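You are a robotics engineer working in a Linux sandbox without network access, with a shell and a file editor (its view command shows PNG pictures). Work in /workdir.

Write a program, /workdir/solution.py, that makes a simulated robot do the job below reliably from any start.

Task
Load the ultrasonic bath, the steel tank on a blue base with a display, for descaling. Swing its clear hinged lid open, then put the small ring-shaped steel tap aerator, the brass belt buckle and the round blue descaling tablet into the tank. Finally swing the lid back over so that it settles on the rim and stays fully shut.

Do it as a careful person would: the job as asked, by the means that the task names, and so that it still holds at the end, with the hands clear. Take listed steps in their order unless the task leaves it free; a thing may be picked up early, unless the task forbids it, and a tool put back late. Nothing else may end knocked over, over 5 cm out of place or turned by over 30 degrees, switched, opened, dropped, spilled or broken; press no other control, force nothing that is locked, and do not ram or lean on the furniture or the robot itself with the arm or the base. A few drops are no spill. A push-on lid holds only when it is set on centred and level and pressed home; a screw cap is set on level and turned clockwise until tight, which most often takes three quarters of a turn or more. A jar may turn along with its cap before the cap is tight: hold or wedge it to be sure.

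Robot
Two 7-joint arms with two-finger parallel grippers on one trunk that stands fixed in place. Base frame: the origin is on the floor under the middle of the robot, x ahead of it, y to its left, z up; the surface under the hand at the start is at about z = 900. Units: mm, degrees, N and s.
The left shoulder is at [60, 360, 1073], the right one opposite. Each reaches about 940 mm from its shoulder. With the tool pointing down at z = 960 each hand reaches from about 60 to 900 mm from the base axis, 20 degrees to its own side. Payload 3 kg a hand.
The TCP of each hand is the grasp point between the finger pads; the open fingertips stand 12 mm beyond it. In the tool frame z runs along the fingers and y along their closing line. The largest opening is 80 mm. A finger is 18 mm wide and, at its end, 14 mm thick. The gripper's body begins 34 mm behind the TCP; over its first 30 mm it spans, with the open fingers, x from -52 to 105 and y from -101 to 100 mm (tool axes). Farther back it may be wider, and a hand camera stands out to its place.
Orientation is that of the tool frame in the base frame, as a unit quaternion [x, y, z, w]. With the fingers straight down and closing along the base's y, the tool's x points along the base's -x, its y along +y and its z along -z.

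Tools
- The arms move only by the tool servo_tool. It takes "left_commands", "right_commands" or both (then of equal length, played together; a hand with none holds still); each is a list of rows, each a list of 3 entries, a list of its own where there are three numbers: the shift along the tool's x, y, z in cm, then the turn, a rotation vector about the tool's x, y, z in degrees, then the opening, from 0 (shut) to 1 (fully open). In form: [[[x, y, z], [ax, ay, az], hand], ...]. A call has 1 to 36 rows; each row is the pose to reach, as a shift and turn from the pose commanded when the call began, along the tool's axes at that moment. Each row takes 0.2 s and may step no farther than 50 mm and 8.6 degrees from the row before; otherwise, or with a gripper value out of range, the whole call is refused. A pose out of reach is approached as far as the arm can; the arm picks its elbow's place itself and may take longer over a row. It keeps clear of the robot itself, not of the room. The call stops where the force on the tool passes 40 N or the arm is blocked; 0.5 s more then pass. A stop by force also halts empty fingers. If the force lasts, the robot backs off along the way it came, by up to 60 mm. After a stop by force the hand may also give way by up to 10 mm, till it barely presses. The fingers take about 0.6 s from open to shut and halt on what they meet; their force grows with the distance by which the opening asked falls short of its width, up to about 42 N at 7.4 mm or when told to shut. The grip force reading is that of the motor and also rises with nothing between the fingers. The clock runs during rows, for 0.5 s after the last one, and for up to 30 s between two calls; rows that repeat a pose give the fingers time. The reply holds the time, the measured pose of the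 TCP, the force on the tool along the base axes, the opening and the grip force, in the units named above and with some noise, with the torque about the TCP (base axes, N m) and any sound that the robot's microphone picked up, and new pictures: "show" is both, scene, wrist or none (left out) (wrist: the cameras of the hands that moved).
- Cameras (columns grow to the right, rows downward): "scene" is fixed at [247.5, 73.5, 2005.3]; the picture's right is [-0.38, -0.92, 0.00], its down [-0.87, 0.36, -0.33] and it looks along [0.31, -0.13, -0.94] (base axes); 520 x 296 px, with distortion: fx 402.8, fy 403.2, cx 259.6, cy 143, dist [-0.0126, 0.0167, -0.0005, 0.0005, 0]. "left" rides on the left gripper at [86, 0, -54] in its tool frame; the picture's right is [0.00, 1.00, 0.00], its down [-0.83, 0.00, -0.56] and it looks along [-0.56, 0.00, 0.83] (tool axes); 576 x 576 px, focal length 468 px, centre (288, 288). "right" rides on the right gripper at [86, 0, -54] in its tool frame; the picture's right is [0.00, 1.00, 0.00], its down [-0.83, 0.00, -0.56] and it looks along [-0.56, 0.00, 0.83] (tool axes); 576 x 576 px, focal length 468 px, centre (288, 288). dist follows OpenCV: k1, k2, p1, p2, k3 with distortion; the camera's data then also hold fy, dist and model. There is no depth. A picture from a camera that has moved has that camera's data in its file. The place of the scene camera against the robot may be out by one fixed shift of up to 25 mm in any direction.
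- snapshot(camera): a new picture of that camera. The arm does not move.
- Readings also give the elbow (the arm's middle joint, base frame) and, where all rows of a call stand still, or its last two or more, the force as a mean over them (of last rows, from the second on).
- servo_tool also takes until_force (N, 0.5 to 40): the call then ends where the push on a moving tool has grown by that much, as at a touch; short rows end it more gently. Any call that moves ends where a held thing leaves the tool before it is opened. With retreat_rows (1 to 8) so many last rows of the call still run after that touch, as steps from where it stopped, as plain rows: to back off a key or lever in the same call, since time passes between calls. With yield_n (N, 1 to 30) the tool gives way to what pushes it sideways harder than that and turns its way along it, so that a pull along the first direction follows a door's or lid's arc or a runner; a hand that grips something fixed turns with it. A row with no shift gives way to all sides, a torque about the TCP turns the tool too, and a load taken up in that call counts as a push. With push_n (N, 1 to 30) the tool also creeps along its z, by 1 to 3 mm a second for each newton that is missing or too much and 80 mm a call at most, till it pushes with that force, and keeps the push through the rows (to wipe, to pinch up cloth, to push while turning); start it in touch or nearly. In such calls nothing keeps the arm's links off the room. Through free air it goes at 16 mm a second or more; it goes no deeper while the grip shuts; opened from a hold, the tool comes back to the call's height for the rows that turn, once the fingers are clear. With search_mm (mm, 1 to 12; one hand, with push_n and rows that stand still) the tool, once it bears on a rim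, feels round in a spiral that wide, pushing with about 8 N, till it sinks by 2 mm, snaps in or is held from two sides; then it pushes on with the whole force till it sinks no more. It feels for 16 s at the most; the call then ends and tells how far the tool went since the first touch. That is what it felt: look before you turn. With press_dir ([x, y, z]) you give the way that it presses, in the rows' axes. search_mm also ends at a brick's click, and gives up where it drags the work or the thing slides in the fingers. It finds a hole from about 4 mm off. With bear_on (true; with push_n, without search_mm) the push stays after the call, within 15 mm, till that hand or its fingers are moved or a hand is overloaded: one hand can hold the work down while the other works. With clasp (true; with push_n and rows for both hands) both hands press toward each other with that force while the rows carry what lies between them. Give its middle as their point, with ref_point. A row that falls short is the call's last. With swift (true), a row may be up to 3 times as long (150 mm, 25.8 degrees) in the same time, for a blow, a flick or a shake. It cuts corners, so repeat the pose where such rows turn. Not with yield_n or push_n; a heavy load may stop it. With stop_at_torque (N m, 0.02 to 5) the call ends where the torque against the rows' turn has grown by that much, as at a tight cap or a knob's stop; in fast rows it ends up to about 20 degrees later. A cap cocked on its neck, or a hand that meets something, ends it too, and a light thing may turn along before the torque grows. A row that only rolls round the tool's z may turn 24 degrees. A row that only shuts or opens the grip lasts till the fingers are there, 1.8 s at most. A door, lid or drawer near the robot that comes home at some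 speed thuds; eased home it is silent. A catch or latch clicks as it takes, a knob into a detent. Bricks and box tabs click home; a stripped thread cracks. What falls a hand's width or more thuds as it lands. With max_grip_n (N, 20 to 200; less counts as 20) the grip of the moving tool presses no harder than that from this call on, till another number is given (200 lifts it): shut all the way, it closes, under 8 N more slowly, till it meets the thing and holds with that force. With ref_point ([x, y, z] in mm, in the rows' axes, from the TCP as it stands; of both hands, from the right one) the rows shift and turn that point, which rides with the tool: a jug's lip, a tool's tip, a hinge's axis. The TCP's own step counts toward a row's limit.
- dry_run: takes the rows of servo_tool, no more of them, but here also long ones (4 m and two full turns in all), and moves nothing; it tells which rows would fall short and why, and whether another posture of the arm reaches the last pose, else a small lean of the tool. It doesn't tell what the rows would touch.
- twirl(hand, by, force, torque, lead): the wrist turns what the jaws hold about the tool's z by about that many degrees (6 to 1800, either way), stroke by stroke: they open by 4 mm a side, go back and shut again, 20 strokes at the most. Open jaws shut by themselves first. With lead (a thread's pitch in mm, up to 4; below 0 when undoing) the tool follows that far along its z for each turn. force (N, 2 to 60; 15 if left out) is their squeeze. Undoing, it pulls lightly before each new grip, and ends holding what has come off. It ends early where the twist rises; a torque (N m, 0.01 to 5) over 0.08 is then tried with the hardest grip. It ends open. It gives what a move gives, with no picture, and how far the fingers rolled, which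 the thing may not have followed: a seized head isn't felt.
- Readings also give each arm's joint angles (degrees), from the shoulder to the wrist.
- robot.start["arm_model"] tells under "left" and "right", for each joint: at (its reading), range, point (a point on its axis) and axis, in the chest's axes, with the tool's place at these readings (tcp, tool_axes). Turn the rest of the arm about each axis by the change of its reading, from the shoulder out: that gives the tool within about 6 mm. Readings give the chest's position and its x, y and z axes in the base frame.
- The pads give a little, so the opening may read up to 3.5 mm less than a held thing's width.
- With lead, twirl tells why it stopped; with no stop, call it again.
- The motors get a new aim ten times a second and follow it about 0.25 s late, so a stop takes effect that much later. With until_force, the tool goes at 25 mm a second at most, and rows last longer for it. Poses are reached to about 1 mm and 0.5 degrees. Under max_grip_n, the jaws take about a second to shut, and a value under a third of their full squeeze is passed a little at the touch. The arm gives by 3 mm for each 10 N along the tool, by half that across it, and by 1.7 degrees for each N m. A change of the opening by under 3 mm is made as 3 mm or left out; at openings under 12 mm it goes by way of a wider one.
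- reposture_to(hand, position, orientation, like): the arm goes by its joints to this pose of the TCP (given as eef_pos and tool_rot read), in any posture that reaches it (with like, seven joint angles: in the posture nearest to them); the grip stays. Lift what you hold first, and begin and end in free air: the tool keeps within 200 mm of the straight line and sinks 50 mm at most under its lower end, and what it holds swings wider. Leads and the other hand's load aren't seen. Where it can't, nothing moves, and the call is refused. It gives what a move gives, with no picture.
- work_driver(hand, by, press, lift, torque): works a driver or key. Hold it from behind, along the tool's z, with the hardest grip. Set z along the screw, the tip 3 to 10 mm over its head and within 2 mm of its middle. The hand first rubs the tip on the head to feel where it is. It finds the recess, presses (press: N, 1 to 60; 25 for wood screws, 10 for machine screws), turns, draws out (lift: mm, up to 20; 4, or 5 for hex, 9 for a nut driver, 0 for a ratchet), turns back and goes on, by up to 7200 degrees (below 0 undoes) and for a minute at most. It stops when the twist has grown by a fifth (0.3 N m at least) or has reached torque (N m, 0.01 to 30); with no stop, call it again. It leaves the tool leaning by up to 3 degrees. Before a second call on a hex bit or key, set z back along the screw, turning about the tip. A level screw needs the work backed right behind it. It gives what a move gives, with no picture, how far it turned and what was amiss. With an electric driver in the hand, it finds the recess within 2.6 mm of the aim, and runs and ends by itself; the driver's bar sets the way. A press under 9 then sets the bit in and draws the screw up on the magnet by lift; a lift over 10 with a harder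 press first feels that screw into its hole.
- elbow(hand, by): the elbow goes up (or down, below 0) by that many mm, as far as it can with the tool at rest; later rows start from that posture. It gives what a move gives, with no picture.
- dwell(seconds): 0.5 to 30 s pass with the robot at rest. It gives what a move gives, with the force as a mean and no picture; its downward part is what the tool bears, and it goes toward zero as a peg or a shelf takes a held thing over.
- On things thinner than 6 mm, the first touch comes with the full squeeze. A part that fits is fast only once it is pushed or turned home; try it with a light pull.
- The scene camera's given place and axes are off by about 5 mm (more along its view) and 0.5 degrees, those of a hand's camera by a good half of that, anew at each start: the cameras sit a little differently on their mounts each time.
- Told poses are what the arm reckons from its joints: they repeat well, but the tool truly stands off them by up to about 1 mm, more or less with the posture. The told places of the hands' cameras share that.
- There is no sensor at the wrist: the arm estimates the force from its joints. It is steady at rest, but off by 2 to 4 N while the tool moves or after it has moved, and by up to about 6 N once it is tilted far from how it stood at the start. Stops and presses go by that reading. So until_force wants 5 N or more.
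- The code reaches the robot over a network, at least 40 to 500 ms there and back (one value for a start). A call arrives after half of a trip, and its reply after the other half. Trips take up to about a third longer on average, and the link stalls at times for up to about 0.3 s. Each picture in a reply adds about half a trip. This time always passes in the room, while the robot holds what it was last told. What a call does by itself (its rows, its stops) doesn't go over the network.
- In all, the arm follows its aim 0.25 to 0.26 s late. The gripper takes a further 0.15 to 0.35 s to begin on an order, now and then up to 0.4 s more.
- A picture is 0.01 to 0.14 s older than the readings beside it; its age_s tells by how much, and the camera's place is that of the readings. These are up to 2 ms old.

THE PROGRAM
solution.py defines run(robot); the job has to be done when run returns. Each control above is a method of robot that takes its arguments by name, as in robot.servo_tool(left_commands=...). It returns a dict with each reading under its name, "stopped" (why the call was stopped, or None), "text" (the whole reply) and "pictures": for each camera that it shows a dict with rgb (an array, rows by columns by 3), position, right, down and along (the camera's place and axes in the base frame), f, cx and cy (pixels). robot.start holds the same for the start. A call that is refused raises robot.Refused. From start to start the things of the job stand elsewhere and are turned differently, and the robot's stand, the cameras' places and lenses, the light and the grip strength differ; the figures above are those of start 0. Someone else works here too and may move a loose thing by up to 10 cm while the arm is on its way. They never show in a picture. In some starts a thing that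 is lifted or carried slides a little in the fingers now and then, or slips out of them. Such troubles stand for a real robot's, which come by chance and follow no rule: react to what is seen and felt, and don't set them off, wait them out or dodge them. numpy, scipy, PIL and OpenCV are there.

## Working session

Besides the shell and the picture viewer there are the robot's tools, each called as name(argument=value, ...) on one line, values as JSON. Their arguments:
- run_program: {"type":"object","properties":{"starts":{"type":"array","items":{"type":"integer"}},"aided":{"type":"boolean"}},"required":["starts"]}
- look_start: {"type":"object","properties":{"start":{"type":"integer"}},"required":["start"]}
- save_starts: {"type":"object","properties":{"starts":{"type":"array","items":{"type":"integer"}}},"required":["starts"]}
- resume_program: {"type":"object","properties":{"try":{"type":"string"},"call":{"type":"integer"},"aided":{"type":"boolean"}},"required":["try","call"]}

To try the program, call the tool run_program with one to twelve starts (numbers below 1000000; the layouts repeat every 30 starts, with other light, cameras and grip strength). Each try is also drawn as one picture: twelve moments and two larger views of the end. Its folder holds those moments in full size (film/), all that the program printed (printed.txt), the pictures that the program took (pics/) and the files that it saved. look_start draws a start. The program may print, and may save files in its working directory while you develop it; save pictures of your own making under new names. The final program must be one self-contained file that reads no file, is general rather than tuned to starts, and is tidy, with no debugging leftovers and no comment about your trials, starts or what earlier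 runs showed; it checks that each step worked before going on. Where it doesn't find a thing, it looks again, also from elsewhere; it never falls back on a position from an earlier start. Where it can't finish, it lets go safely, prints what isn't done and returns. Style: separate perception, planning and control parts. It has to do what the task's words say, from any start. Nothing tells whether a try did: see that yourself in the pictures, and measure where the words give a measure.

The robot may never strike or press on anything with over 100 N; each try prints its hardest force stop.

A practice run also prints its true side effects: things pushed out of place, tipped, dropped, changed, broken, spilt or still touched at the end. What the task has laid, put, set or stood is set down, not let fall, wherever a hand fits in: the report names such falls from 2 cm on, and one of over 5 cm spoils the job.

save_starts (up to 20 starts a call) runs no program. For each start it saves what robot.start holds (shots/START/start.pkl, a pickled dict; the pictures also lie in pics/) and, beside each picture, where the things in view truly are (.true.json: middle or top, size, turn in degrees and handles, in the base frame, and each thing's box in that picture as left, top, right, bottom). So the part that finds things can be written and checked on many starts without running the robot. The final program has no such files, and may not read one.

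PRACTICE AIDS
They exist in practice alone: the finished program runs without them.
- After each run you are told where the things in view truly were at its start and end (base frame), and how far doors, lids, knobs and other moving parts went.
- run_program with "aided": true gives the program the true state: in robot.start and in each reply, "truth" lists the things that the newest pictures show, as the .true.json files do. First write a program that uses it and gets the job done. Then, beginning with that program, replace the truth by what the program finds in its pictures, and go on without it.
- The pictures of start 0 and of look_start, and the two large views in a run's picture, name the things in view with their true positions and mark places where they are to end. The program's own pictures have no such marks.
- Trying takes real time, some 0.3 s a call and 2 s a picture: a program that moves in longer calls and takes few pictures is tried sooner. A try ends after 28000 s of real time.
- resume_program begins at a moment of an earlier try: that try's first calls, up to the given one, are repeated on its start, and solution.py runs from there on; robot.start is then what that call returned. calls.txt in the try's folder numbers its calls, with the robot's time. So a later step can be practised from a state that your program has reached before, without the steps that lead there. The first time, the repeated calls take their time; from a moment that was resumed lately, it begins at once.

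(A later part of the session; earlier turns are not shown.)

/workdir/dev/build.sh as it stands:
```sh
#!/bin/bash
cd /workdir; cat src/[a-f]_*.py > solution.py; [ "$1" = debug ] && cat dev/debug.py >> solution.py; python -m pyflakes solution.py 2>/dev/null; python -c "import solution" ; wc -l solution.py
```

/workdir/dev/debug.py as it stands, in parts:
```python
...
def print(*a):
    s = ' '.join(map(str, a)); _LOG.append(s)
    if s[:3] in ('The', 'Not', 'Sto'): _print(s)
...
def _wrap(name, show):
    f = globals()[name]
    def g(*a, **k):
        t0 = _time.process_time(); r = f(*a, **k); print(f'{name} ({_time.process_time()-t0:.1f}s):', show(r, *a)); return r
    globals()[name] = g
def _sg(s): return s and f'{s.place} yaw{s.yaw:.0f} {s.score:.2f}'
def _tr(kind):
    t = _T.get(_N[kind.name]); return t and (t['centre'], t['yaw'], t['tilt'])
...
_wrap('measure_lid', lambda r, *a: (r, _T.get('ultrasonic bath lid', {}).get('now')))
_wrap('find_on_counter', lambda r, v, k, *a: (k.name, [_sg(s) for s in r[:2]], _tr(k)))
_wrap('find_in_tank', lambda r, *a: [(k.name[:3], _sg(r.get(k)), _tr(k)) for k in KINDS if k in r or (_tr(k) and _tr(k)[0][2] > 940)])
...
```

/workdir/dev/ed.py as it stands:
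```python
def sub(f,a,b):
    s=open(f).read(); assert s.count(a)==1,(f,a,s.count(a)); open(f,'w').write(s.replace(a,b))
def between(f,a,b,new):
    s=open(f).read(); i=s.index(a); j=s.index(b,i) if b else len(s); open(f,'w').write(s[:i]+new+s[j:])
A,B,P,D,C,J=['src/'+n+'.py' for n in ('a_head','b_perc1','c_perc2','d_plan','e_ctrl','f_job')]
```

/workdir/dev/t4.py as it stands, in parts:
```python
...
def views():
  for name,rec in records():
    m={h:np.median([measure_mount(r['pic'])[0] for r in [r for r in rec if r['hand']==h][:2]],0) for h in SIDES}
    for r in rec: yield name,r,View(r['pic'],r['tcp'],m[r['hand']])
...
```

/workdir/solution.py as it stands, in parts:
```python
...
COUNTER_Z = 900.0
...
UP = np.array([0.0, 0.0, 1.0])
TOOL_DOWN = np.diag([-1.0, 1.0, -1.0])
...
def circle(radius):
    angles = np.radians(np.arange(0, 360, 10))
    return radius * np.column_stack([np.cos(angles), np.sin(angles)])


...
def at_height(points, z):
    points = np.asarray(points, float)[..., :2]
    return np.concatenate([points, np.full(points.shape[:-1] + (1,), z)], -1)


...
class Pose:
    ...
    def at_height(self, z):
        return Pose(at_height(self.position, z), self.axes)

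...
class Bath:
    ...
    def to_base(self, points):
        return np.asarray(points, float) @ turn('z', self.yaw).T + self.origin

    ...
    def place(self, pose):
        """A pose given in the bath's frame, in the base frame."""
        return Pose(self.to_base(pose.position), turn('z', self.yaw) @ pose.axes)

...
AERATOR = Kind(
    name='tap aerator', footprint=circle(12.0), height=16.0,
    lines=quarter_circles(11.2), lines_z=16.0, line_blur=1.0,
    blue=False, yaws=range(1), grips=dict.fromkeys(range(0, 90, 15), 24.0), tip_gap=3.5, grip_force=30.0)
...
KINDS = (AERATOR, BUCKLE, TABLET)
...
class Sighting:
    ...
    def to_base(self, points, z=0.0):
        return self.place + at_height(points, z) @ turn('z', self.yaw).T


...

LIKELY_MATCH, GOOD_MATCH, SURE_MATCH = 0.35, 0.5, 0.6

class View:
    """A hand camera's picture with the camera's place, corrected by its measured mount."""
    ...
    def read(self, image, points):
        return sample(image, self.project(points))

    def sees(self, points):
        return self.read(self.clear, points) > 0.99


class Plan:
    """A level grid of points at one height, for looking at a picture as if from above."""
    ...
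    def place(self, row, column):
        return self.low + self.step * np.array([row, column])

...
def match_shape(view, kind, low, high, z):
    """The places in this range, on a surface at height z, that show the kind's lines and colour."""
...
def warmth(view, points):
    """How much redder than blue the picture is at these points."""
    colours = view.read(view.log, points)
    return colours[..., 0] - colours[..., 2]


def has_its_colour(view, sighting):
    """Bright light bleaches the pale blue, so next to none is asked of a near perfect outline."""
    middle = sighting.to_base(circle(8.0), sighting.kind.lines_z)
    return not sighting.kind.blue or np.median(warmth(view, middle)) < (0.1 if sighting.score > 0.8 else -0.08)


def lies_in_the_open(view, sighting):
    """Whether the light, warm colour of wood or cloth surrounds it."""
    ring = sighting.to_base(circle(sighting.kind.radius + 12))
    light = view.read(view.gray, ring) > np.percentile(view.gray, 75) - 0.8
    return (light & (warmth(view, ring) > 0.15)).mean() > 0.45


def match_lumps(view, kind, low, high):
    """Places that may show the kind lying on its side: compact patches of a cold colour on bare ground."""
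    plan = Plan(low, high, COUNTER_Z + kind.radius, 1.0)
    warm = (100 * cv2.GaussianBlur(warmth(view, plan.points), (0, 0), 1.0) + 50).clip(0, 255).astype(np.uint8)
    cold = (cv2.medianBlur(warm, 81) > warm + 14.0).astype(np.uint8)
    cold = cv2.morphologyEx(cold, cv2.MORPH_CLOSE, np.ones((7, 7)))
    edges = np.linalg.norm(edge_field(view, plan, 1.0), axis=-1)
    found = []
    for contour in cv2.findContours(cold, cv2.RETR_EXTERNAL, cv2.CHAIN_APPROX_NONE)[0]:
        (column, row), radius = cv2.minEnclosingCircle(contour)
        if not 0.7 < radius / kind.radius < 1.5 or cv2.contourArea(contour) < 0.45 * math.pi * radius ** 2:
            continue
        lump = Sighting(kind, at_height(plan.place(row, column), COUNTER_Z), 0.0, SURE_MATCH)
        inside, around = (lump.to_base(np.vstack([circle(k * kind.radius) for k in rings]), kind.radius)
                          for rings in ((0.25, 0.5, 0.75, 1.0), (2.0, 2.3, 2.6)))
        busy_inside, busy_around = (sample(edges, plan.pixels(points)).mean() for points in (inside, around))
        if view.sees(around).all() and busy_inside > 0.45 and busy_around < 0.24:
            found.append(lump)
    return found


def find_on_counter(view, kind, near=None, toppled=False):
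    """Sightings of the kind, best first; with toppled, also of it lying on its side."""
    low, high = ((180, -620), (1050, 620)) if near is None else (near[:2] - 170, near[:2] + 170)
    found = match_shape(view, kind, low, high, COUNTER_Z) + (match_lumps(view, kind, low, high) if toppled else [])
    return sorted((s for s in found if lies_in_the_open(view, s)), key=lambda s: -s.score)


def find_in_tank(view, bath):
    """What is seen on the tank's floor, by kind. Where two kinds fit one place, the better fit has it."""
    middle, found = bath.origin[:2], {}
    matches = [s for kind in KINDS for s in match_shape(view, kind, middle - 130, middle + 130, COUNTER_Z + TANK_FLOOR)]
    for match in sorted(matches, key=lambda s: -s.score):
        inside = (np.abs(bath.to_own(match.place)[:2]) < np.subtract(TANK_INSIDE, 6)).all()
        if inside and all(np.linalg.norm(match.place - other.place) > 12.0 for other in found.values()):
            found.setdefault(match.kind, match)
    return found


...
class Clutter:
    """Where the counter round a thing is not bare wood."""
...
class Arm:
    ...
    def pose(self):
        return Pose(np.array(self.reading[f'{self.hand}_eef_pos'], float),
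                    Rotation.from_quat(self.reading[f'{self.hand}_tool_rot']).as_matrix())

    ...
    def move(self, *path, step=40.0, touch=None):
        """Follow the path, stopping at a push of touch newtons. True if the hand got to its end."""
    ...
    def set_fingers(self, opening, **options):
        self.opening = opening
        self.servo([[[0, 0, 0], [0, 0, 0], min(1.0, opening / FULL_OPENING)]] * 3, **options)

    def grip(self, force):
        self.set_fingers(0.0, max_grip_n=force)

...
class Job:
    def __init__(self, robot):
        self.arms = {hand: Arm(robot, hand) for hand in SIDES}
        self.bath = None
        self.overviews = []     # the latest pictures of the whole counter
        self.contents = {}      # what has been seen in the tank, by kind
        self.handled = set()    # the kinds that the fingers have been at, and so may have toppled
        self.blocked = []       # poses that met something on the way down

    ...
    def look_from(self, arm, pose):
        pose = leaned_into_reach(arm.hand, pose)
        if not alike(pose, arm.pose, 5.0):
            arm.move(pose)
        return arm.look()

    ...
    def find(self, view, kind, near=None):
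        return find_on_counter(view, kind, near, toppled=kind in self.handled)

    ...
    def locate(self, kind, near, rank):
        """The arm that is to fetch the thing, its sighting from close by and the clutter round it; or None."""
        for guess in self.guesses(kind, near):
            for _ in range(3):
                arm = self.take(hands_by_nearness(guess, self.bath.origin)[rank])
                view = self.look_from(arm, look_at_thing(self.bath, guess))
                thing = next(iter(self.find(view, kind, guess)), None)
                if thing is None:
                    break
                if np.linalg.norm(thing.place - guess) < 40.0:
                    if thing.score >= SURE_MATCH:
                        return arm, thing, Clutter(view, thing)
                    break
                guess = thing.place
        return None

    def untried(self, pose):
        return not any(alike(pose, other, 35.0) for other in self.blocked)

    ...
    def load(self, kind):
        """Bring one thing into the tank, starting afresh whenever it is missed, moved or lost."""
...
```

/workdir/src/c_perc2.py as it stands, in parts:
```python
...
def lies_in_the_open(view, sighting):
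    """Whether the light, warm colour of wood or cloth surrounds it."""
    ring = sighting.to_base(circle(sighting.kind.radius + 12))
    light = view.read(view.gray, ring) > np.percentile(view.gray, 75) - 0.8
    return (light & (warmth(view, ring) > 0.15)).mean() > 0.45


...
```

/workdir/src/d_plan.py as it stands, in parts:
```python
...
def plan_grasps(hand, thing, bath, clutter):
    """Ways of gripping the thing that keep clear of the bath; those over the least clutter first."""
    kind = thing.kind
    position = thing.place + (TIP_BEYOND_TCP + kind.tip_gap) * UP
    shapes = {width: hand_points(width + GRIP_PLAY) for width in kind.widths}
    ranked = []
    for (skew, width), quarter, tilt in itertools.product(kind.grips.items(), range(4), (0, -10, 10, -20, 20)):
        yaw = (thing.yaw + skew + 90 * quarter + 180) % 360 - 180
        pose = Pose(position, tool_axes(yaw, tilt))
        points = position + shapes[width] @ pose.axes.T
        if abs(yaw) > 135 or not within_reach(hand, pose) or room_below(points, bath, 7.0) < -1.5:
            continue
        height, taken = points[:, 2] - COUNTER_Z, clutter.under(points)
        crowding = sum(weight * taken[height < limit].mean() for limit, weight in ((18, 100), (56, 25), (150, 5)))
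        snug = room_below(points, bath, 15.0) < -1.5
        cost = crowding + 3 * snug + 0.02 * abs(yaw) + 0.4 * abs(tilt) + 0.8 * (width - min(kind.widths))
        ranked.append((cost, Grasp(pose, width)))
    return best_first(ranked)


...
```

View /workdir/view/m.jpg

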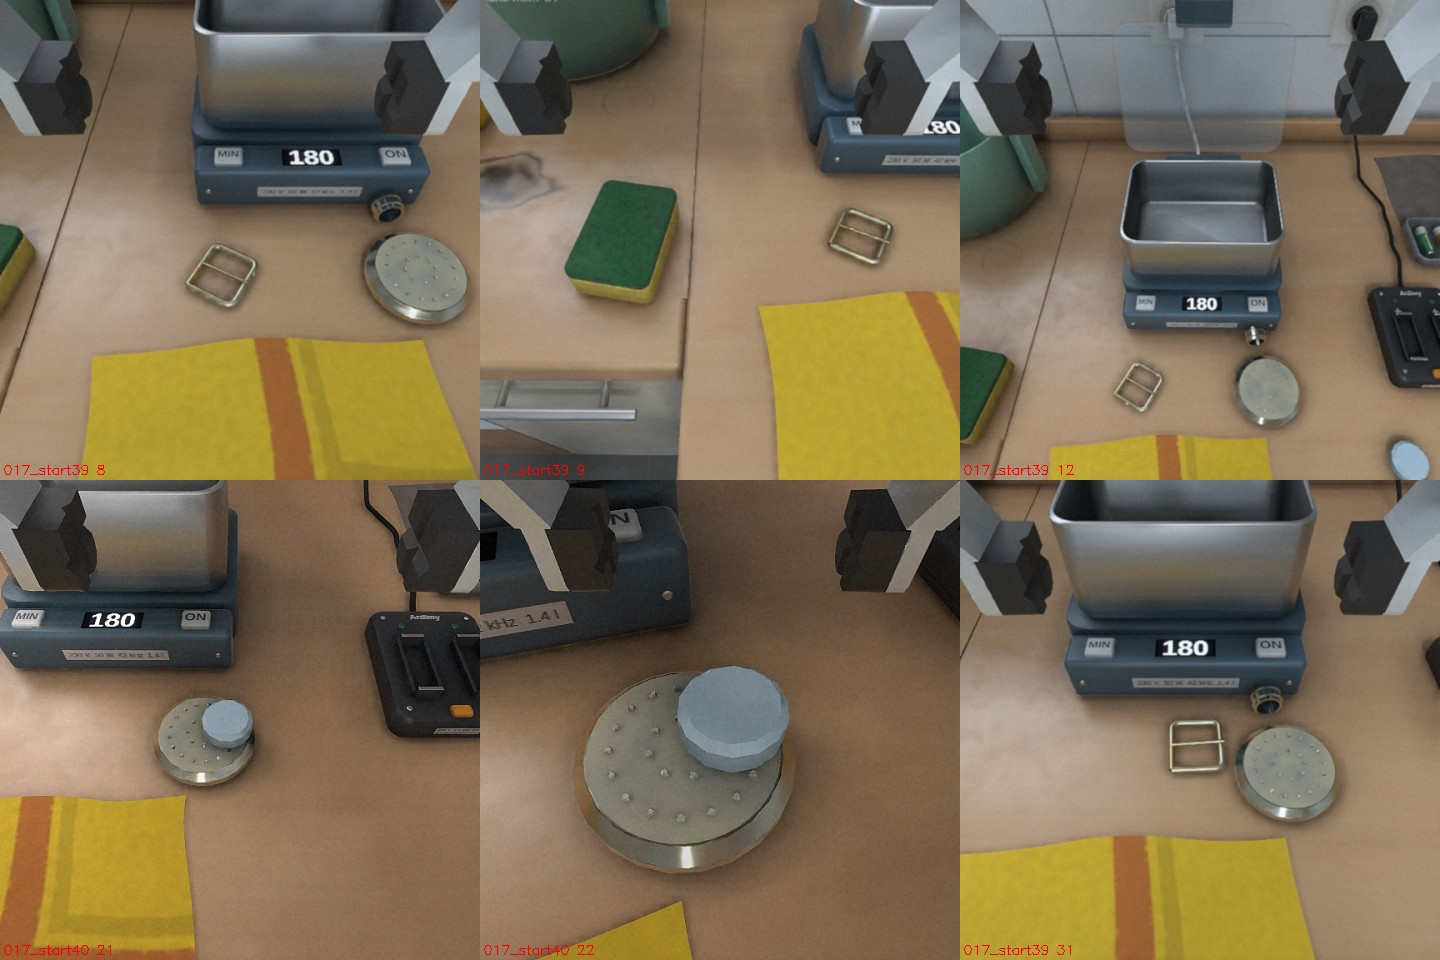

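```bash
cd /workdir && cat > dev/e8.py <<'EOF'
import sys; sys.path.insert(0,'dev')
from ed import *
sub(B,'LIKELY_MATCH, GOOD_MATCH, SURE_MATCH = 0.35, 0.5, 0.6','LIKELY_MATCH, GOOD_MATCH, SURE_MATCH, PERFECT_MATCH = 0.35, 0.5, 0.6, 0.8')
sub(P,'''    return not sighting.kind.blue or np.median(warmth(view, middle)) < (0.1 if sighting.score > 0.8 else -0.08)''',
'''    warmest = 0.1 if sighting.score > PERFECT_MATCH else -0.08
    return not sighting.kind.blue or np.median(warmth(view, middle)) < warmest''')
sub(P,'def match_lumps(view, kind, low, high):','def match_lumps(view, kind, low, high, z):')
sub(P,'plan = Plan(low, high, COUNTER_Z + kind.radius, 1.0)','plan = Plan(low, high, z + kind.radius, 1.0)')
sub(P,'at_height(plan.place(row, column), COUNTER_Z), 0.0, SURE_MATCH)','at_height(plan.place(row, column), z), 0.0, SURE_MATCH)')
between(P,'def find_on_counter','def find_in_tank','''def find_on_counter(view, kind, near=None, fallen=False):
    """Sightings of the kind, best first. One that has fallen may lie on its side or on another thing."""
    whole_counter = (180, -620), (1050, 620), COUNTER_Z
    region = whole_counter if near is None else (near[:2] - 170, near[:2] + 170, near[2])
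    found = match_shape(view, kind, *region) + (match_lumps(view, kind, *region) if fallen else [])
    found = [s for s in found if lies_in_the_open(view, s) or fallen and s.score > PERFECT_MATCH]
    return sorted(found, key=lambda s: -s.score)


def triangulate(first_view, first, second_view, second):
    """The first sighting, moved to the height at which both pictures agree on its place."""
    rays = [s.place + s.kind.lines_z * UP - view.origin for view, s in ((first_view, first), (second_view, second))]
    first_slope, second_slope = (ray / ray[2] for ray in rays)
    parallax = first_slope - second_slope
    rise = (second.place - first.place) @ parallax / (parallax @ parallax)
    if first.place[2] + rise < COUNTER_Z + 7.0:
        rise = COUNTER_Z - first.place[2]
    return Sighting(first.kind, first.place + rise * first_slope, first.yaw, first.score)


''')
sub(J,'''        self.handled = set()    # the kinds that the fingers have been at, and so may have toppled
''','''        self.handled = set()    # the kinds that the fingers have been at, and that may have fallen
''')
sub(J,'toppled=kind in self.handled','fallen=kind in self.handled')
sub(J,'''                        return arm, thing, Clutter(view, thing)
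''','''                        thing = self.measure_height(arm, view, thing) if kind in self.handled else thing
                        return arm, thing, Clutter(view, thing)
''')
sub(J,'''    def untried(self''','''    def measure_height(self, arm, view, thing):
        """A second look, from beside the first, shows whether the thing lies on top of another."""
        beside = Pose(arm.pose.position + (0.0, -math.copysign(120.0, thing.place[1]), 0.0), arm.pose.axes)
        other = self.look_from(arm, beside)
        near = (s for s in self.find(other, thing.kind, thing.place) if np.linalg.norm(s.place - thing.place) < 30.0)
        again = next(near, None)
        return triangulate(view, thing, other, again) if again else thing

    def untried(self''')
sub('dev/debug.py',"_wrap('find_on_counter', lambda r, v, k, *a:","_wrap('triangulate', lambda r, *a: (_sg(r), _tr(r.kind)))\n_wrap('find_on_counter', lambda r, v, k, *a:")
EOF
python dev/e8.py && dev/build.sh && cat > dev/t16.py <<'EOF'
import sys,pickle,glob; sys.path.insert(0,'.')
import solution as S, numpy as np
from solution import *
from multiprocessing import Pool
np.set_printoptions(precision=1,suppress=True)
N={'tap aerator': 'tap aerator', 'belt buckle': 'brass belt buckle', 'descaling tablet': 'descaling tablet'}
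def f(r):
    out=[];n=0
    for i,v in enumerate(pickle.load(open(f'runs/{r}/views.pkl','rb'))):
        if not ('locate' in v['tag'] or 'pick' in v['tag']) or 'bath_views' in v['tag']: continue
        if r=='012_start33' and i>20: continue
        w=View(v['pic'],v['tcp'],v['mount']); n+=1
        for k in KINDS:
            t=v['truth'].get(N[k.name])
            for s in match_shape(w,k,(180,-620),(1050,620),900.):
                if s.score>.6 and not(t and np.linalg.norm(s.place[:2]-t['centre'][:2])<30):
                    out.append((round(s.score,2),k.name,bool(lies_in_the_open(w,s)),r,i,str(s.place),t and t['centre']))
    return out
if __name__=='__main__':
    R=sum(Pool(6).map(f,[d[5:] for d in glob.glob('runs/01[247]_*')]),[])
    print(len(R))
    for o in sorted(R,reverse=True)[:12]: print(o)
    print('open:')
    for o in sorted([o for o in R if o[2]],reverse=True)[:12]: print(o)
EOF
nproc; time python dev/t16.py
```

```text
1182 solution.py
2
171
(0.89, 'tap aerator', False, '014_start43', 25, '[ 536.  -200.5  900. ]', [675.0, 133.0, 962.0])
(0.88, 'tap aerator', False, '012_start31', 14, '[ 590.5 -204.   900. ]', [725.0, 139.0, 962.0])
(0.87, 'tap aerator', False, '014_start43', 27, '[ 536. -200.  900.]', [675.0, 133.0, 962.0])
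(0.87, 'tap aerator', False, '014_start42', 21, '[ 583.  -300.5  900. ]', [723.0, 37.0, 962.0])
(0.87, 'tap aerator', False, '012_start37', 15, '[ 589.5 -248.5  900. ]', [726.0, 86.0, 962.0])
(0.87, 'tap aerator', False, '012_start30', 14, '[ 591. -200.  900.]', [724.0, 137.0, 962.0])
(0.86, 'tap aerator', False, '017_start46', 20, '[ 585.  -199.5  900. ]', [726.0, 135.0, 962.0])
(0.86, 'tap aerator', False, '017_start46', 18, '[ 585.  -199.5  900. ]', [726.0, 135.0, 962.0])
(0.86, 'tap aerator', False, '014_start42', 19, '[ 583. -301.  900.]', [723.0, 37.0, 962.0])
(0.86, 'tap aerator', False, '014_start41', 20, '[ 539.5 -198.   900. ]', [678.0, 134.0, 962.0])
(0.85, 'tap aerator', False, '017_start45', 22, '[ 586.  -247.5  900. ]', [725.0, 85.0, 962.0])
(0.85, 'tap aerator', False, '017_start45', 20, '[ 586.  -247.5  900. ]', [725.0, 85.0, 962.0])
open:
(0.63, 'belt buckle', True, '017_start46', 0, '[ 636.5 -515.   900. ]', [707.0, 283.0, 904.0])
(0.62, 'belt buckle', True, '012_start32', 0, '[ 631.  -515.5  900. ]', [560.0, 114.0, 904.0])
(0.61, 'belt buckle', True, '017_start38', 18, '[ 595. -570.  900.]', [683.0, -19.0, 958.0])
(0.61, 'belt buckle', True, '014_start39', 40, '[ 574. -521.  900.]', [515.0, 103.0, 904.0])
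(0.61, 'belt buckle', True, '014_start39', 21, '[ 581.  -552.5  900. ]', [515.0, 103.0, 904.0])
(0.6, 'belt buckle', True, '017_start39', 18, '[ 581. -552.  900.]', [515.0, 103.0, 904.0])
(0.6, 'belt buckle', True, '014_start39', 39, '[ 586. -543.  900.]', [515.0, 103.0, 904.0])
(0.6, 'belt buckle', True, '014_start38', 20, '[ 595.5 -570.5  900. ]', [684.0, -19.0, 958.0])
(0.6, 'belt buckle', True, '012_start33', 5, '[ 636.5 -517.5  900. ]', [425.0, -43.0, 904.0])
real	7m0.195s
user	12m48.905s
sys	0m32.648s
```

```bash
cd /workdir && cat > dev/e9.py <<'EOF'
import sys; sys.path.insert(0,'dev')
from ed import *
sub(P,'''    found = [s for s in found if lies_in_the_open(view, s) or fallen and s.score > PERFECT_MATCH]
    return sorted(found, key=lambda s: -s.score)''','''    return sorted((s for s in found if lies_in_the_open(view, s)), key=lambda s: -s.score)''')
EOF
python dev/e9.py && dev/build.sh && cat > dev/t17.py <<'EOF'
import sys,pickle,glob; sys.path.insert(0,'.')
import solution as S, numpy as np
from solution import *
np.set_printoptions(precision=2,suppress=True)
def frac(view,s):
    ring = s.to_base(circle(s.kind.radius + 12))
    light = view.read(view.gray, ring) > np.percentile(view.gray, 75) - 0.8
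    return (light & (warmth(view, ring) > 0.15)).mean()
F=[];T=[]
for d in sorted(glob.glob('runs/01[247]_*')):
    V=pickle.load(open(d+'/views.pkl','rb')); b=V[-1]['truth'].get('battery charger refresh button')
    for i,v in enumerate(V):
        if not ('locate' in v['tag'] or 'pick' in v['tag']) or 'bath_views' in v['tag'] or ('012_start33' in d and i>20): continue
        w=View(v['pic'],v['tcp'],v['mount']); t=v['truth'].get('tap aerator')
        for L,c in ((F,b and np.array(b['centre'])),(T,t and t['centre'][2]<912 and t['tilt']==0 and np.array(t['centre']))):
            if c is None or c is False or not w.sees(c): continue
            for s in match_shape(w,AERATOR,c[:2]-50,c[:2]+50,900.):
                if np.linalg.norm(s.place[:2]-c[:2])<(30 if L is F else 5): L.append((s.score,frac(w,s),np.median(warmth(w,s.to_base(circle(5.0),16))),np.median(warmth(w,s.to_base(circle(10.0),16)))))
for L in (F,T):
    L=np.array(L); print(len(L)); print(np.percentile(L,[0,5,50,95,100],axis=0))
EOF
time python dev/t17.py
```

```text
1181 solution.py
75
[[ 0.5   0.    0.71 -0.1 ]
 [ 0.7   0.11  0.87 -0.06]
 [ 0.8   0.31  1.03  0.09]
 [ 0.87  0.33  1.28  0.41]
 [ 0.89  0.36  1.33  0.53]]
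71
[[ 0.73  0.86  0.24 -0.01]
 [ 0.77  0.92  0.34  0.04]
 [ 0.86  1.    0.52  0.15]
 [ 0.92  1.    0.69  0.32]
 [ 0.94  1.    0.73  0.51]]
real	0m6.856s
user	0m6.191s
sys	0m0.321s
```

```bash
cd /workdir && sed -i 's/(warmth(view, ring) > 0.15)).mean() > 0.45/(warmth(view, ring) > 0.15)).mean() > 0.5/' src/c_perc2.py && cat > dev/onrose.py <<'EOF'

# ---------------- things left on top of others
_carry = Job.carry; _dropped = set()
def _cd(self, arm, kind, *path, **o):
    if kind not in _dropped:
        _dropped.add(kind)
        rng = np.random.default_rng(int(abs(sum(arm.joints)) * 1000))
        spot = self.bath.to_base((-190 + rng.uniform(-16, 16), -80 + rng.uniform(-16, 16), 0))
        arm.move(arm.pose.at_height(1060), Pose(at_height(spot, 1060), TOOL_DOWN), Pose(at_height(spot, 945), TOOL_DOWN))
        arm.move(arm.pose.at_height(934), step=3)
        arm.set_fingers(arm.width + 10); arm.move(arm.pose.at_height(1100))
        print("DROP", kind.name, arm.pose.position)
        arm.grip(30)
        raise Slipped
    return _carry(self, arm, kind, *path, **o)
Job.carry = _cd
EOF
dev/build.sh debug && cat dev/onrose.py >> solution.py
```

```text
1241 solution.py
```

run_program(starts=[47,48], aided=true)

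```text
start 47: the program ran to its end; ended at 586 s after 281 calls; force stops 0; side effects: none; picture: runs/018_start47/film.png
truly, at the start (base frame, mm): ultrasonic bath lid middle [745.0, 30.0, 1041.0], turned to -0.0 degrees (shut 0.0, open 105.0); tap aerator middle [412.0, 220.0, 908.0], turned 38.0 degrees; ultrasonic bath top [750.0, 30.0, 954.0], turned -90.0 degrees; brass belt buckle middle [575.0, 177.0, 904.0], turned 81.0 degrees; descaling tablet middle [393.0, -181.0, 908.0], turned -154.0 degrees; sponge middle [550.0, 300.0, 916.0]
truly, at the end (base frame, mm): ultrasonic bath lid middle [740.0, 27.0, 1041.0], turned to -0.0 degrees (shut 0.0, open 105.0); tap aerator middle [578.0, -40.0, 924.0], turned 119.0 degrees; ultrasonic bath top [746.0, 27.0, 954.0], turned -90.0 degrees; brass belt buckle middle [557.0, -43.0, 928.0], turned 95.0 degrees; descaling tablet middle [747.0, 82.0, 962.0], turned -118.0 degrees; battery tester button middle [576.0, -384.0, 927.0], slid to -0.0 (shut 0.0, open 3.0); sponge middle [550.0, 300.0, 916.0]; wind-up torch crank middle [567.0, -608.0, 966.0], turned to 0.0 degrees (shut 0.0, open 360.0); battery tester middle [610.0, -410.0, 919.0], turned -90.0 degrees; battery charger refresh button middle [575.0, -250.0, 925.0], slid to -0.0 (shut 0.0, open 3.0); wind-up torch switch switch middle [609.0, -551.0, 941.0], turned to -0.0 degrees (shut 0.0, open 20.0); wind-up torch middle [601.0, -585.0, 920.0], turned -104.0 degrees; battery charger middle [630.0, -250.0, 918.0], turned -90.0 degrees
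truly, parts that move: ultrasonic bath lid turns from 0 (shut) to 105 (open) degrees: -0 at the start, -0 to 101.4 on the way, -0 at the end; battery charger refresh button slides from 0 (shut) to 3 (open) mm: -0 at the start, -0 to -0 on the way, -0 at the end; battery tester button slides from 0 (shut) to 3 (open) mm: -0 at the start, -0 to -0 on the way, -0 at the end; wind-up torch crank turns from 0 (shut) to 360 (open) degrees: 0 at the start, 0 to 0 on the way, 0 at the end; wind-up torch switch switch turns from 0 (shut) to 20 (open) degrees: -0 at the start, -0 to -0 on the way, -0 at the end; ultrasonic bath time button slides from 0 (shut) to 3 (open) mm: -0 at the start, -0 to -0 on the way, -0 at the end; ultrasonic bath start button slides from 0 (shut) to 3 (open) mm: -0 at the start, -0 to -0 on the way, -0 at the end; tea towel holder bottom arm turns from 0 (shut) to 80 (open) degrees: 8 at the start, 8 to 8 on the way, 8 at the end
The tap aerator slipped out of the fingers.
The belt buckle slipped out of the fingers.
solution.py:672: RuntimeWarning: Mean of empty slice.
  crowding = sum(weight * taken[height < limit].mean() for limit, weight in ((18, 100), (56, 25), (150, 5)))
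  ret = ret.dtype.type(ret / rcount)
The descaling tablet slipped out of the fingers.
Not done, or not seen to be: put in the tap aerator, put in the belt buckle.

start 48: the program ran to its end; ended at 397 s after 194 calls; force stops 0; side effects: none; picture: runs/018_start48/film.png
truly, at the start (base frame, mm): ultrasonic bath lid middle [695.0, 30.0, 1041.0], turned to -0.0 degrees (shut 0.0, open 105.0); tap aerator middle [560.0, 203.0, 908.0], turned 136.0 degrees; ultrasonic bath top [700.0, 30.0, 954.0], turned -90.0 degrees; brass belt buckle middle [502.0, 88.0, 904.0], turned -55.0 degrees; descaling tablet middle [354.0, -262.0, 908.0], turned 150.0 degrees; battery charger refresh button middle [525.0, -250.0, 925.0], slid to -0.0 (shut 0.0, open 3.0); battery charger middle [580.0, -250.0, 918.0], turned -90.0 degrees; battery tester button middle [526.0, -384.0, 927.0], slid to -0.0 (shut 0.0, open 3.0)
truly, at the end (base frame, mm): ultrasonic bath lid middle [691.0, 28.0, 1041.0], turned to -0.0 degrees (shut 0.0, open 105.0); ultrasonic bath top [696.0, 28.0, 954.0], turned -90.0 degrees; brass belt buckle middle [679.0, -7.0, 958.0], turned -131.0 degrees; descaling tablet middle [699.0, 60.0, 962.0], turned 154.0 degrees; battery tester button middle [526.0, -384.0, 927.0], slid to -0.0 (shut 0.0, open 3.0); nail brush middle [460.0, 510.0, 917.0], turned -75.0 degrees; sponge middle [500.0, 300.0, 916.0]; wind-up torch crank middle [517.0, -608.0, 966.0], turned to 0.0 degrees (shut 0.0, open 360.0); battery tester middle [560.0, -410.0, 919.0], turned -90.0 degrees; battery charger refresh button middle [525.0, -250.0, 925.0], slid to -0.0 (shut 0.0, open 3.0); wind-up torch switch switch middle [559.0, -551.0, 941.0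], turned to -0.0 degrees (shut 0.0, open 20.0); wind-up torch middle [551.0, -585.0, 920.0], turned -104.0 degrees; battery charger middle [580.0, -250.0, 918.0], turned -90.0 degrees; yellow sponge middle [640.0, 510.0, 916.0]
truly, parts that move: ultrasonic bath lid turns from 0 (shut) to 105 (open) degrees: -0 at the start, -0 to 101.5 on the way, -0 at the end; battery charger refresh button slides from 0 (shut) to 3 (open) mm: -0 at the start, -0 to -0 on the way, -0 at the end; battery tester button slides from 0 (shut) to 3 (open) mm: -0 at the start, -0 to -0 on the way, -0 at the end; wind-up torch crank turns from 0 (shut) to 360 (open) degrees: 0 at the start, 0 to 0 on the way, 0 at the end; ultrasonic bath time button slides from 0 (shut) to 3 (open) mm: -0 at the start, -0 to -0 on the way, -0 at the end; ultrasonic bath start button slides from 0 (shut) to 3 (open) mm: -0 at the start, -0 to -0 on the way, -0 at the end; left top drawer slides from 0 (shut) to 380 (open) mm: 0 at the start, 0 to 0 on the way, 0 at the end; middle top drawer slides from 0 (shut) to 380 (open) mm: 0 at the start, 0 to 0 on the way, 0 at the end
The tap aerator slipped out of the fingers.
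solution.py:672: RuntimeWarning: Mean of empty slice.
  crowding = sum(weight * taken[height < limit].mean() for limit, weight in ((18, 100), (56, 25), (150, 5)))
  ret = ret.dtype.type(ret / rcount)
The belt buckle slipped out of the fingers.
The descaling tablet slipped out of the fingers.
The descaling tablet slipped out of the fingers.
The bath is loaded and its lid is shut.
```

```bash
cd /workdir && grep -h "triangulate" runs/018_start4[78]/log.txt | cut -c1-150 | head -20; grep -n "find_on_counter.*aerator\|DROP\| view " runs/018_start47/log.txt | sed -n 13,24p | cut -c1-150;  grep -n -B12 -A14 "tablet slipped" runs/018_start48/log.txt | tail -27 | sed 's/ q\[[^]]*\] el[0-9]*//' | cut -c1-200; grep -h "^find_in_tank" runs/018_start48/log.txt
```

```text
triangulate (0.0s): ('[555.4 -48.8 927.1] yaw86 0.68', ([555.0, -50.0, 930.0], 92.0, 21))
triangulate (0.0s): ('[554.4 -48.8 927.1] yaw85 0.79', ([555.0, -50.0, 930.0], 92.0, 21))
triangulate (0.0s): ('[554.4 -48.8 927.2] yaw83 0.78', ([555.0, -50.0, 930.0], 92.0, 21))
triangulate (0.0s): ('[554.5 -49.3 926.2] yaw84 0.77', ([555.0, -50.0, 930.0], 92.0, 21))
triangulate (0.0s): ('[555.  -48.8 926.2] yaw84 0.78', ([555.0, -50.0, 930.0], 92.0, 21))
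triangulate (0.0s): ('[555.  -48.8 926.2] yaw85 0.77', ([555.0, -50.0, 930.0], 92.0, 21))
triangulate (0.0s): ('[553.7 -48.3 928.2] yaw85 0.79', ([555.0, -50.0, 930.0], 92.0, 21))
triangulate (0.0s): ('[553.7 -48.8 928.2] yaw84 0.78', ([555.0, -50.0, 930.0], 92.0, 21))
triangulate (0.0s): ('[501.1 -50.9 900. ] yaw0 0.92', ([502.0, -51.0, 909.0], -147.0, 3))
triangulate (0.0s): ('[522.1 -55.5 915. ] yaw0 0.74', ([521.0, -54.0, 924.0], -179.0, 0))
triangulate (0.0s): ('[520.9 -55.5 916.1] yaw0 0.72', ([521.0, -54.0, 924.0], -179.0, 0))
triangulate (0.0s): ('[523.8 -40.5 915.8] yaw91 0.78', ([524.0, -41.0, 920.0], -89.0, 0))
triangulate (0.0s): ('[510.7 -48.2 917.2] yaw0 0.88', ([511.0, -48.0, 924.0], 155.0, 0))
triangulate (0.0s): ('[510.2 -42.3 918.1] yaw0 0.89', ([512.0, -42.0, 924.0], 154.0, 0))
42:  view 8
43:find_on_counter (0.1s): ('tap aerator', ['[412.  219.5 900. ] yaw0 0.86'], ([412.0, 220.0, 908.0], 38.0, 0))
51:DROP tap aerator [ 572.5  -37.4 1099.8]
58:  view 9
59:find_on_counter (0.1s): ('tap aerator', [], ([571.0, -38.0, 924.0], 128.0, 0))
60:find_on_counter (0.9s): ('tap aerator', ['[411. 221. 900.] yaw0 0.88'], ([571.0, -38.0, 924.0], 128.0, 0))
61:find_on_counter (0.8s): ('tap aerator', [], ([571.0, -38.0, 924.0], 128.0, 0))
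62:find_on_counter (0.9s): ('tap aerator', [], ([571.0, -38.0, 924.0], 128.0, 0))
65:  view 10
66:find_on_counter (0.1s): ('tap aerator', [], ([571.0, -38.0, 924.0], 128.0, 0))
69:  view 11
70:find_on_counter (1.0s): ('tap aerator', [], ([571.0, -38.0, 924.0], 128.0, 0))
196-  dry True [510.7 -48.2 932.7] [ 0. -0.  0.]
197-plan_deposits (1.4s): (447, array([ 2. , 30. , 85.7]))
198-  dry True [702.5  58.6 985.7] [-0. -0. 15.]
199-  t285 r hover_over<pick<load n5 [ 510.9  -48.2 1120.2] [-0.  0.  0.] F[0.5, -0.1, -0.1] w58.0 
200-  t291 r hover_over<pick<load n6 [510.3 -47.7 984.7] [ 0. -0. -0.] F[1.2, 1.2, 1.8] w58.0 
201-  view 27
202-find_on_counter (0.1s): ('descaling tablet', ['[510.2 -47.7 917.2] yaw0 0.88'], ([511.0, -48.0, 924.0], 155.0, 0))
203-  t294 r pick<load n3 [510.  -48.4 941.4] [-0.  0. -0.] F[0.9, 1.1, 1.0] w58.0 
204-  t296 r pick<load n6 [509.9 -47.6 931.7] [-0.  0. -0.] F[1.1, 0.5, 0.8] w58.0 
205-  t298 r set_fingers<grip<pick<load n3 [510.1 -47.6 931.9] [-0. -0. -0.] F[2.0, 0.2, 0.4] w36.4 
206-  t300 r carry<put_in_tank<load n11 [ 509.6  -48.1 1053.9] [ 0. -0.  0.] F[0.4, 1.9, -1.6] w0.0 ['stopped in row 5 (right hand): the held thing left the tool; the commanded pose is now the measure
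207-  t301 r set_fingers<grip<carry<put_in_tank n3 [ 509.7  -48.2 1053.5] [-0. -0. -0.] F[0.5, 1.5, -2.1] w0.0 
208:The descaling tablet slipped out of the fingers.
209-  t302 r withdraw<load n2 [ 508.9  -48.2 1078.7] [-0. -0. -0.] F[-0.9, 1.4, -1.1] w0.0 
210-  t303 r withdraw<load n4 [ 509.7  -47.9 1119.7] [ 0. -0.  0.] F[1.8, 1.2, -0.1] w80.0 
211-  t305 r look_from<locate<load n3 [ 434.3  -48.9 1119.6] [-0.  0.  0.] F[1.6, -1.2, 1.3] w80.0 
212-  view 28
213-find_on_counter (0.2s): ('descaling tablet', ['[522.2 -41.7 900. ] yaw0 0.89'], ([512.0, -42.0, 924.0], 154.0, 0))
214-  t306 r look_from<measure_height<locate<load n4 [ 434.6   71.2 1119.8] [ 0.  0. -0.] F[1.0, 0.6, -1.3] w80.0 
215-  view 29
216-find_on_counter (0.2s): ('descaling tablet', ['[522.2 -50.7 900. ] yaw0 0.88'], ([512.0, -42.0, 924.0], 154.0, 0))
217-triangulate (0.0s): ('[510.2 -42.3 918.1] yaw0 0.89', ([512.0, -42.0, 924.0], 154.0, 0))
218-plan_grasps (0.2s): (86, [(array([ 0., -0.,  0.]), 38.0), (array([  0., -10.,   0.]), 38.0), (array([ 0., 10.,  0.]), 38.0)])
219-  dry True [510.2 -42.3 933.6] [ 0. -0.  0.]
220-plan_deposits (1.5s): (447, array([ 2. , 30. , 85.7]))
221-  dry True [702.5  58.6 985.7] [-0. -0. 15.]
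222-  t311 r hover_over<pick<load n5 [ 510.6  -42.5 1120. ] [-0.  0.  0.] F[1.8, -0.3, 1.0] w58.0 
find_in_tank (0.4s): [('tap', '[676.6  86.8 954. ] yaw0 0.65', ([675.0, 86.0, 962.0], -174.0, 0))]
find_in_tank (0.4s): [('tap', '[675.8  87.1 954. ] yaw0 0.64', ([675.0, 86.0, 962.0], -174.0, 0)), ('bel', '[681.3  -5.4 954. ] yaw48 0.86', ([683.0, -6.0, 958.0], -131.0, 0))]
find_in_tank (0.4s): [('tap', '[677.6  87.1 954. ] yaw0 0.59', ([675.0, 86.0, 962.0], -174.0, 0)), ('bel', '[682.1  -5.4 954. ] yaw49 0.84', ([683.0, -6.0, 958.0], -131.0, 0)), ('des', '[705.6  64.6 954. ] yaw0 0.86', ([704.0, 62.0, 962.0], 154.0, 0))]
```

```bash
cd /workdir && sed -i 's/height, taken = points\[:, 2\] - COUNTER_Z, clutter.under(points)/height, taken = points[:, 2] - thing.place[2], clutter.under(points)/' src/d_plan.py && dev/build.sh debug
```

```text
1241 solution.py
```

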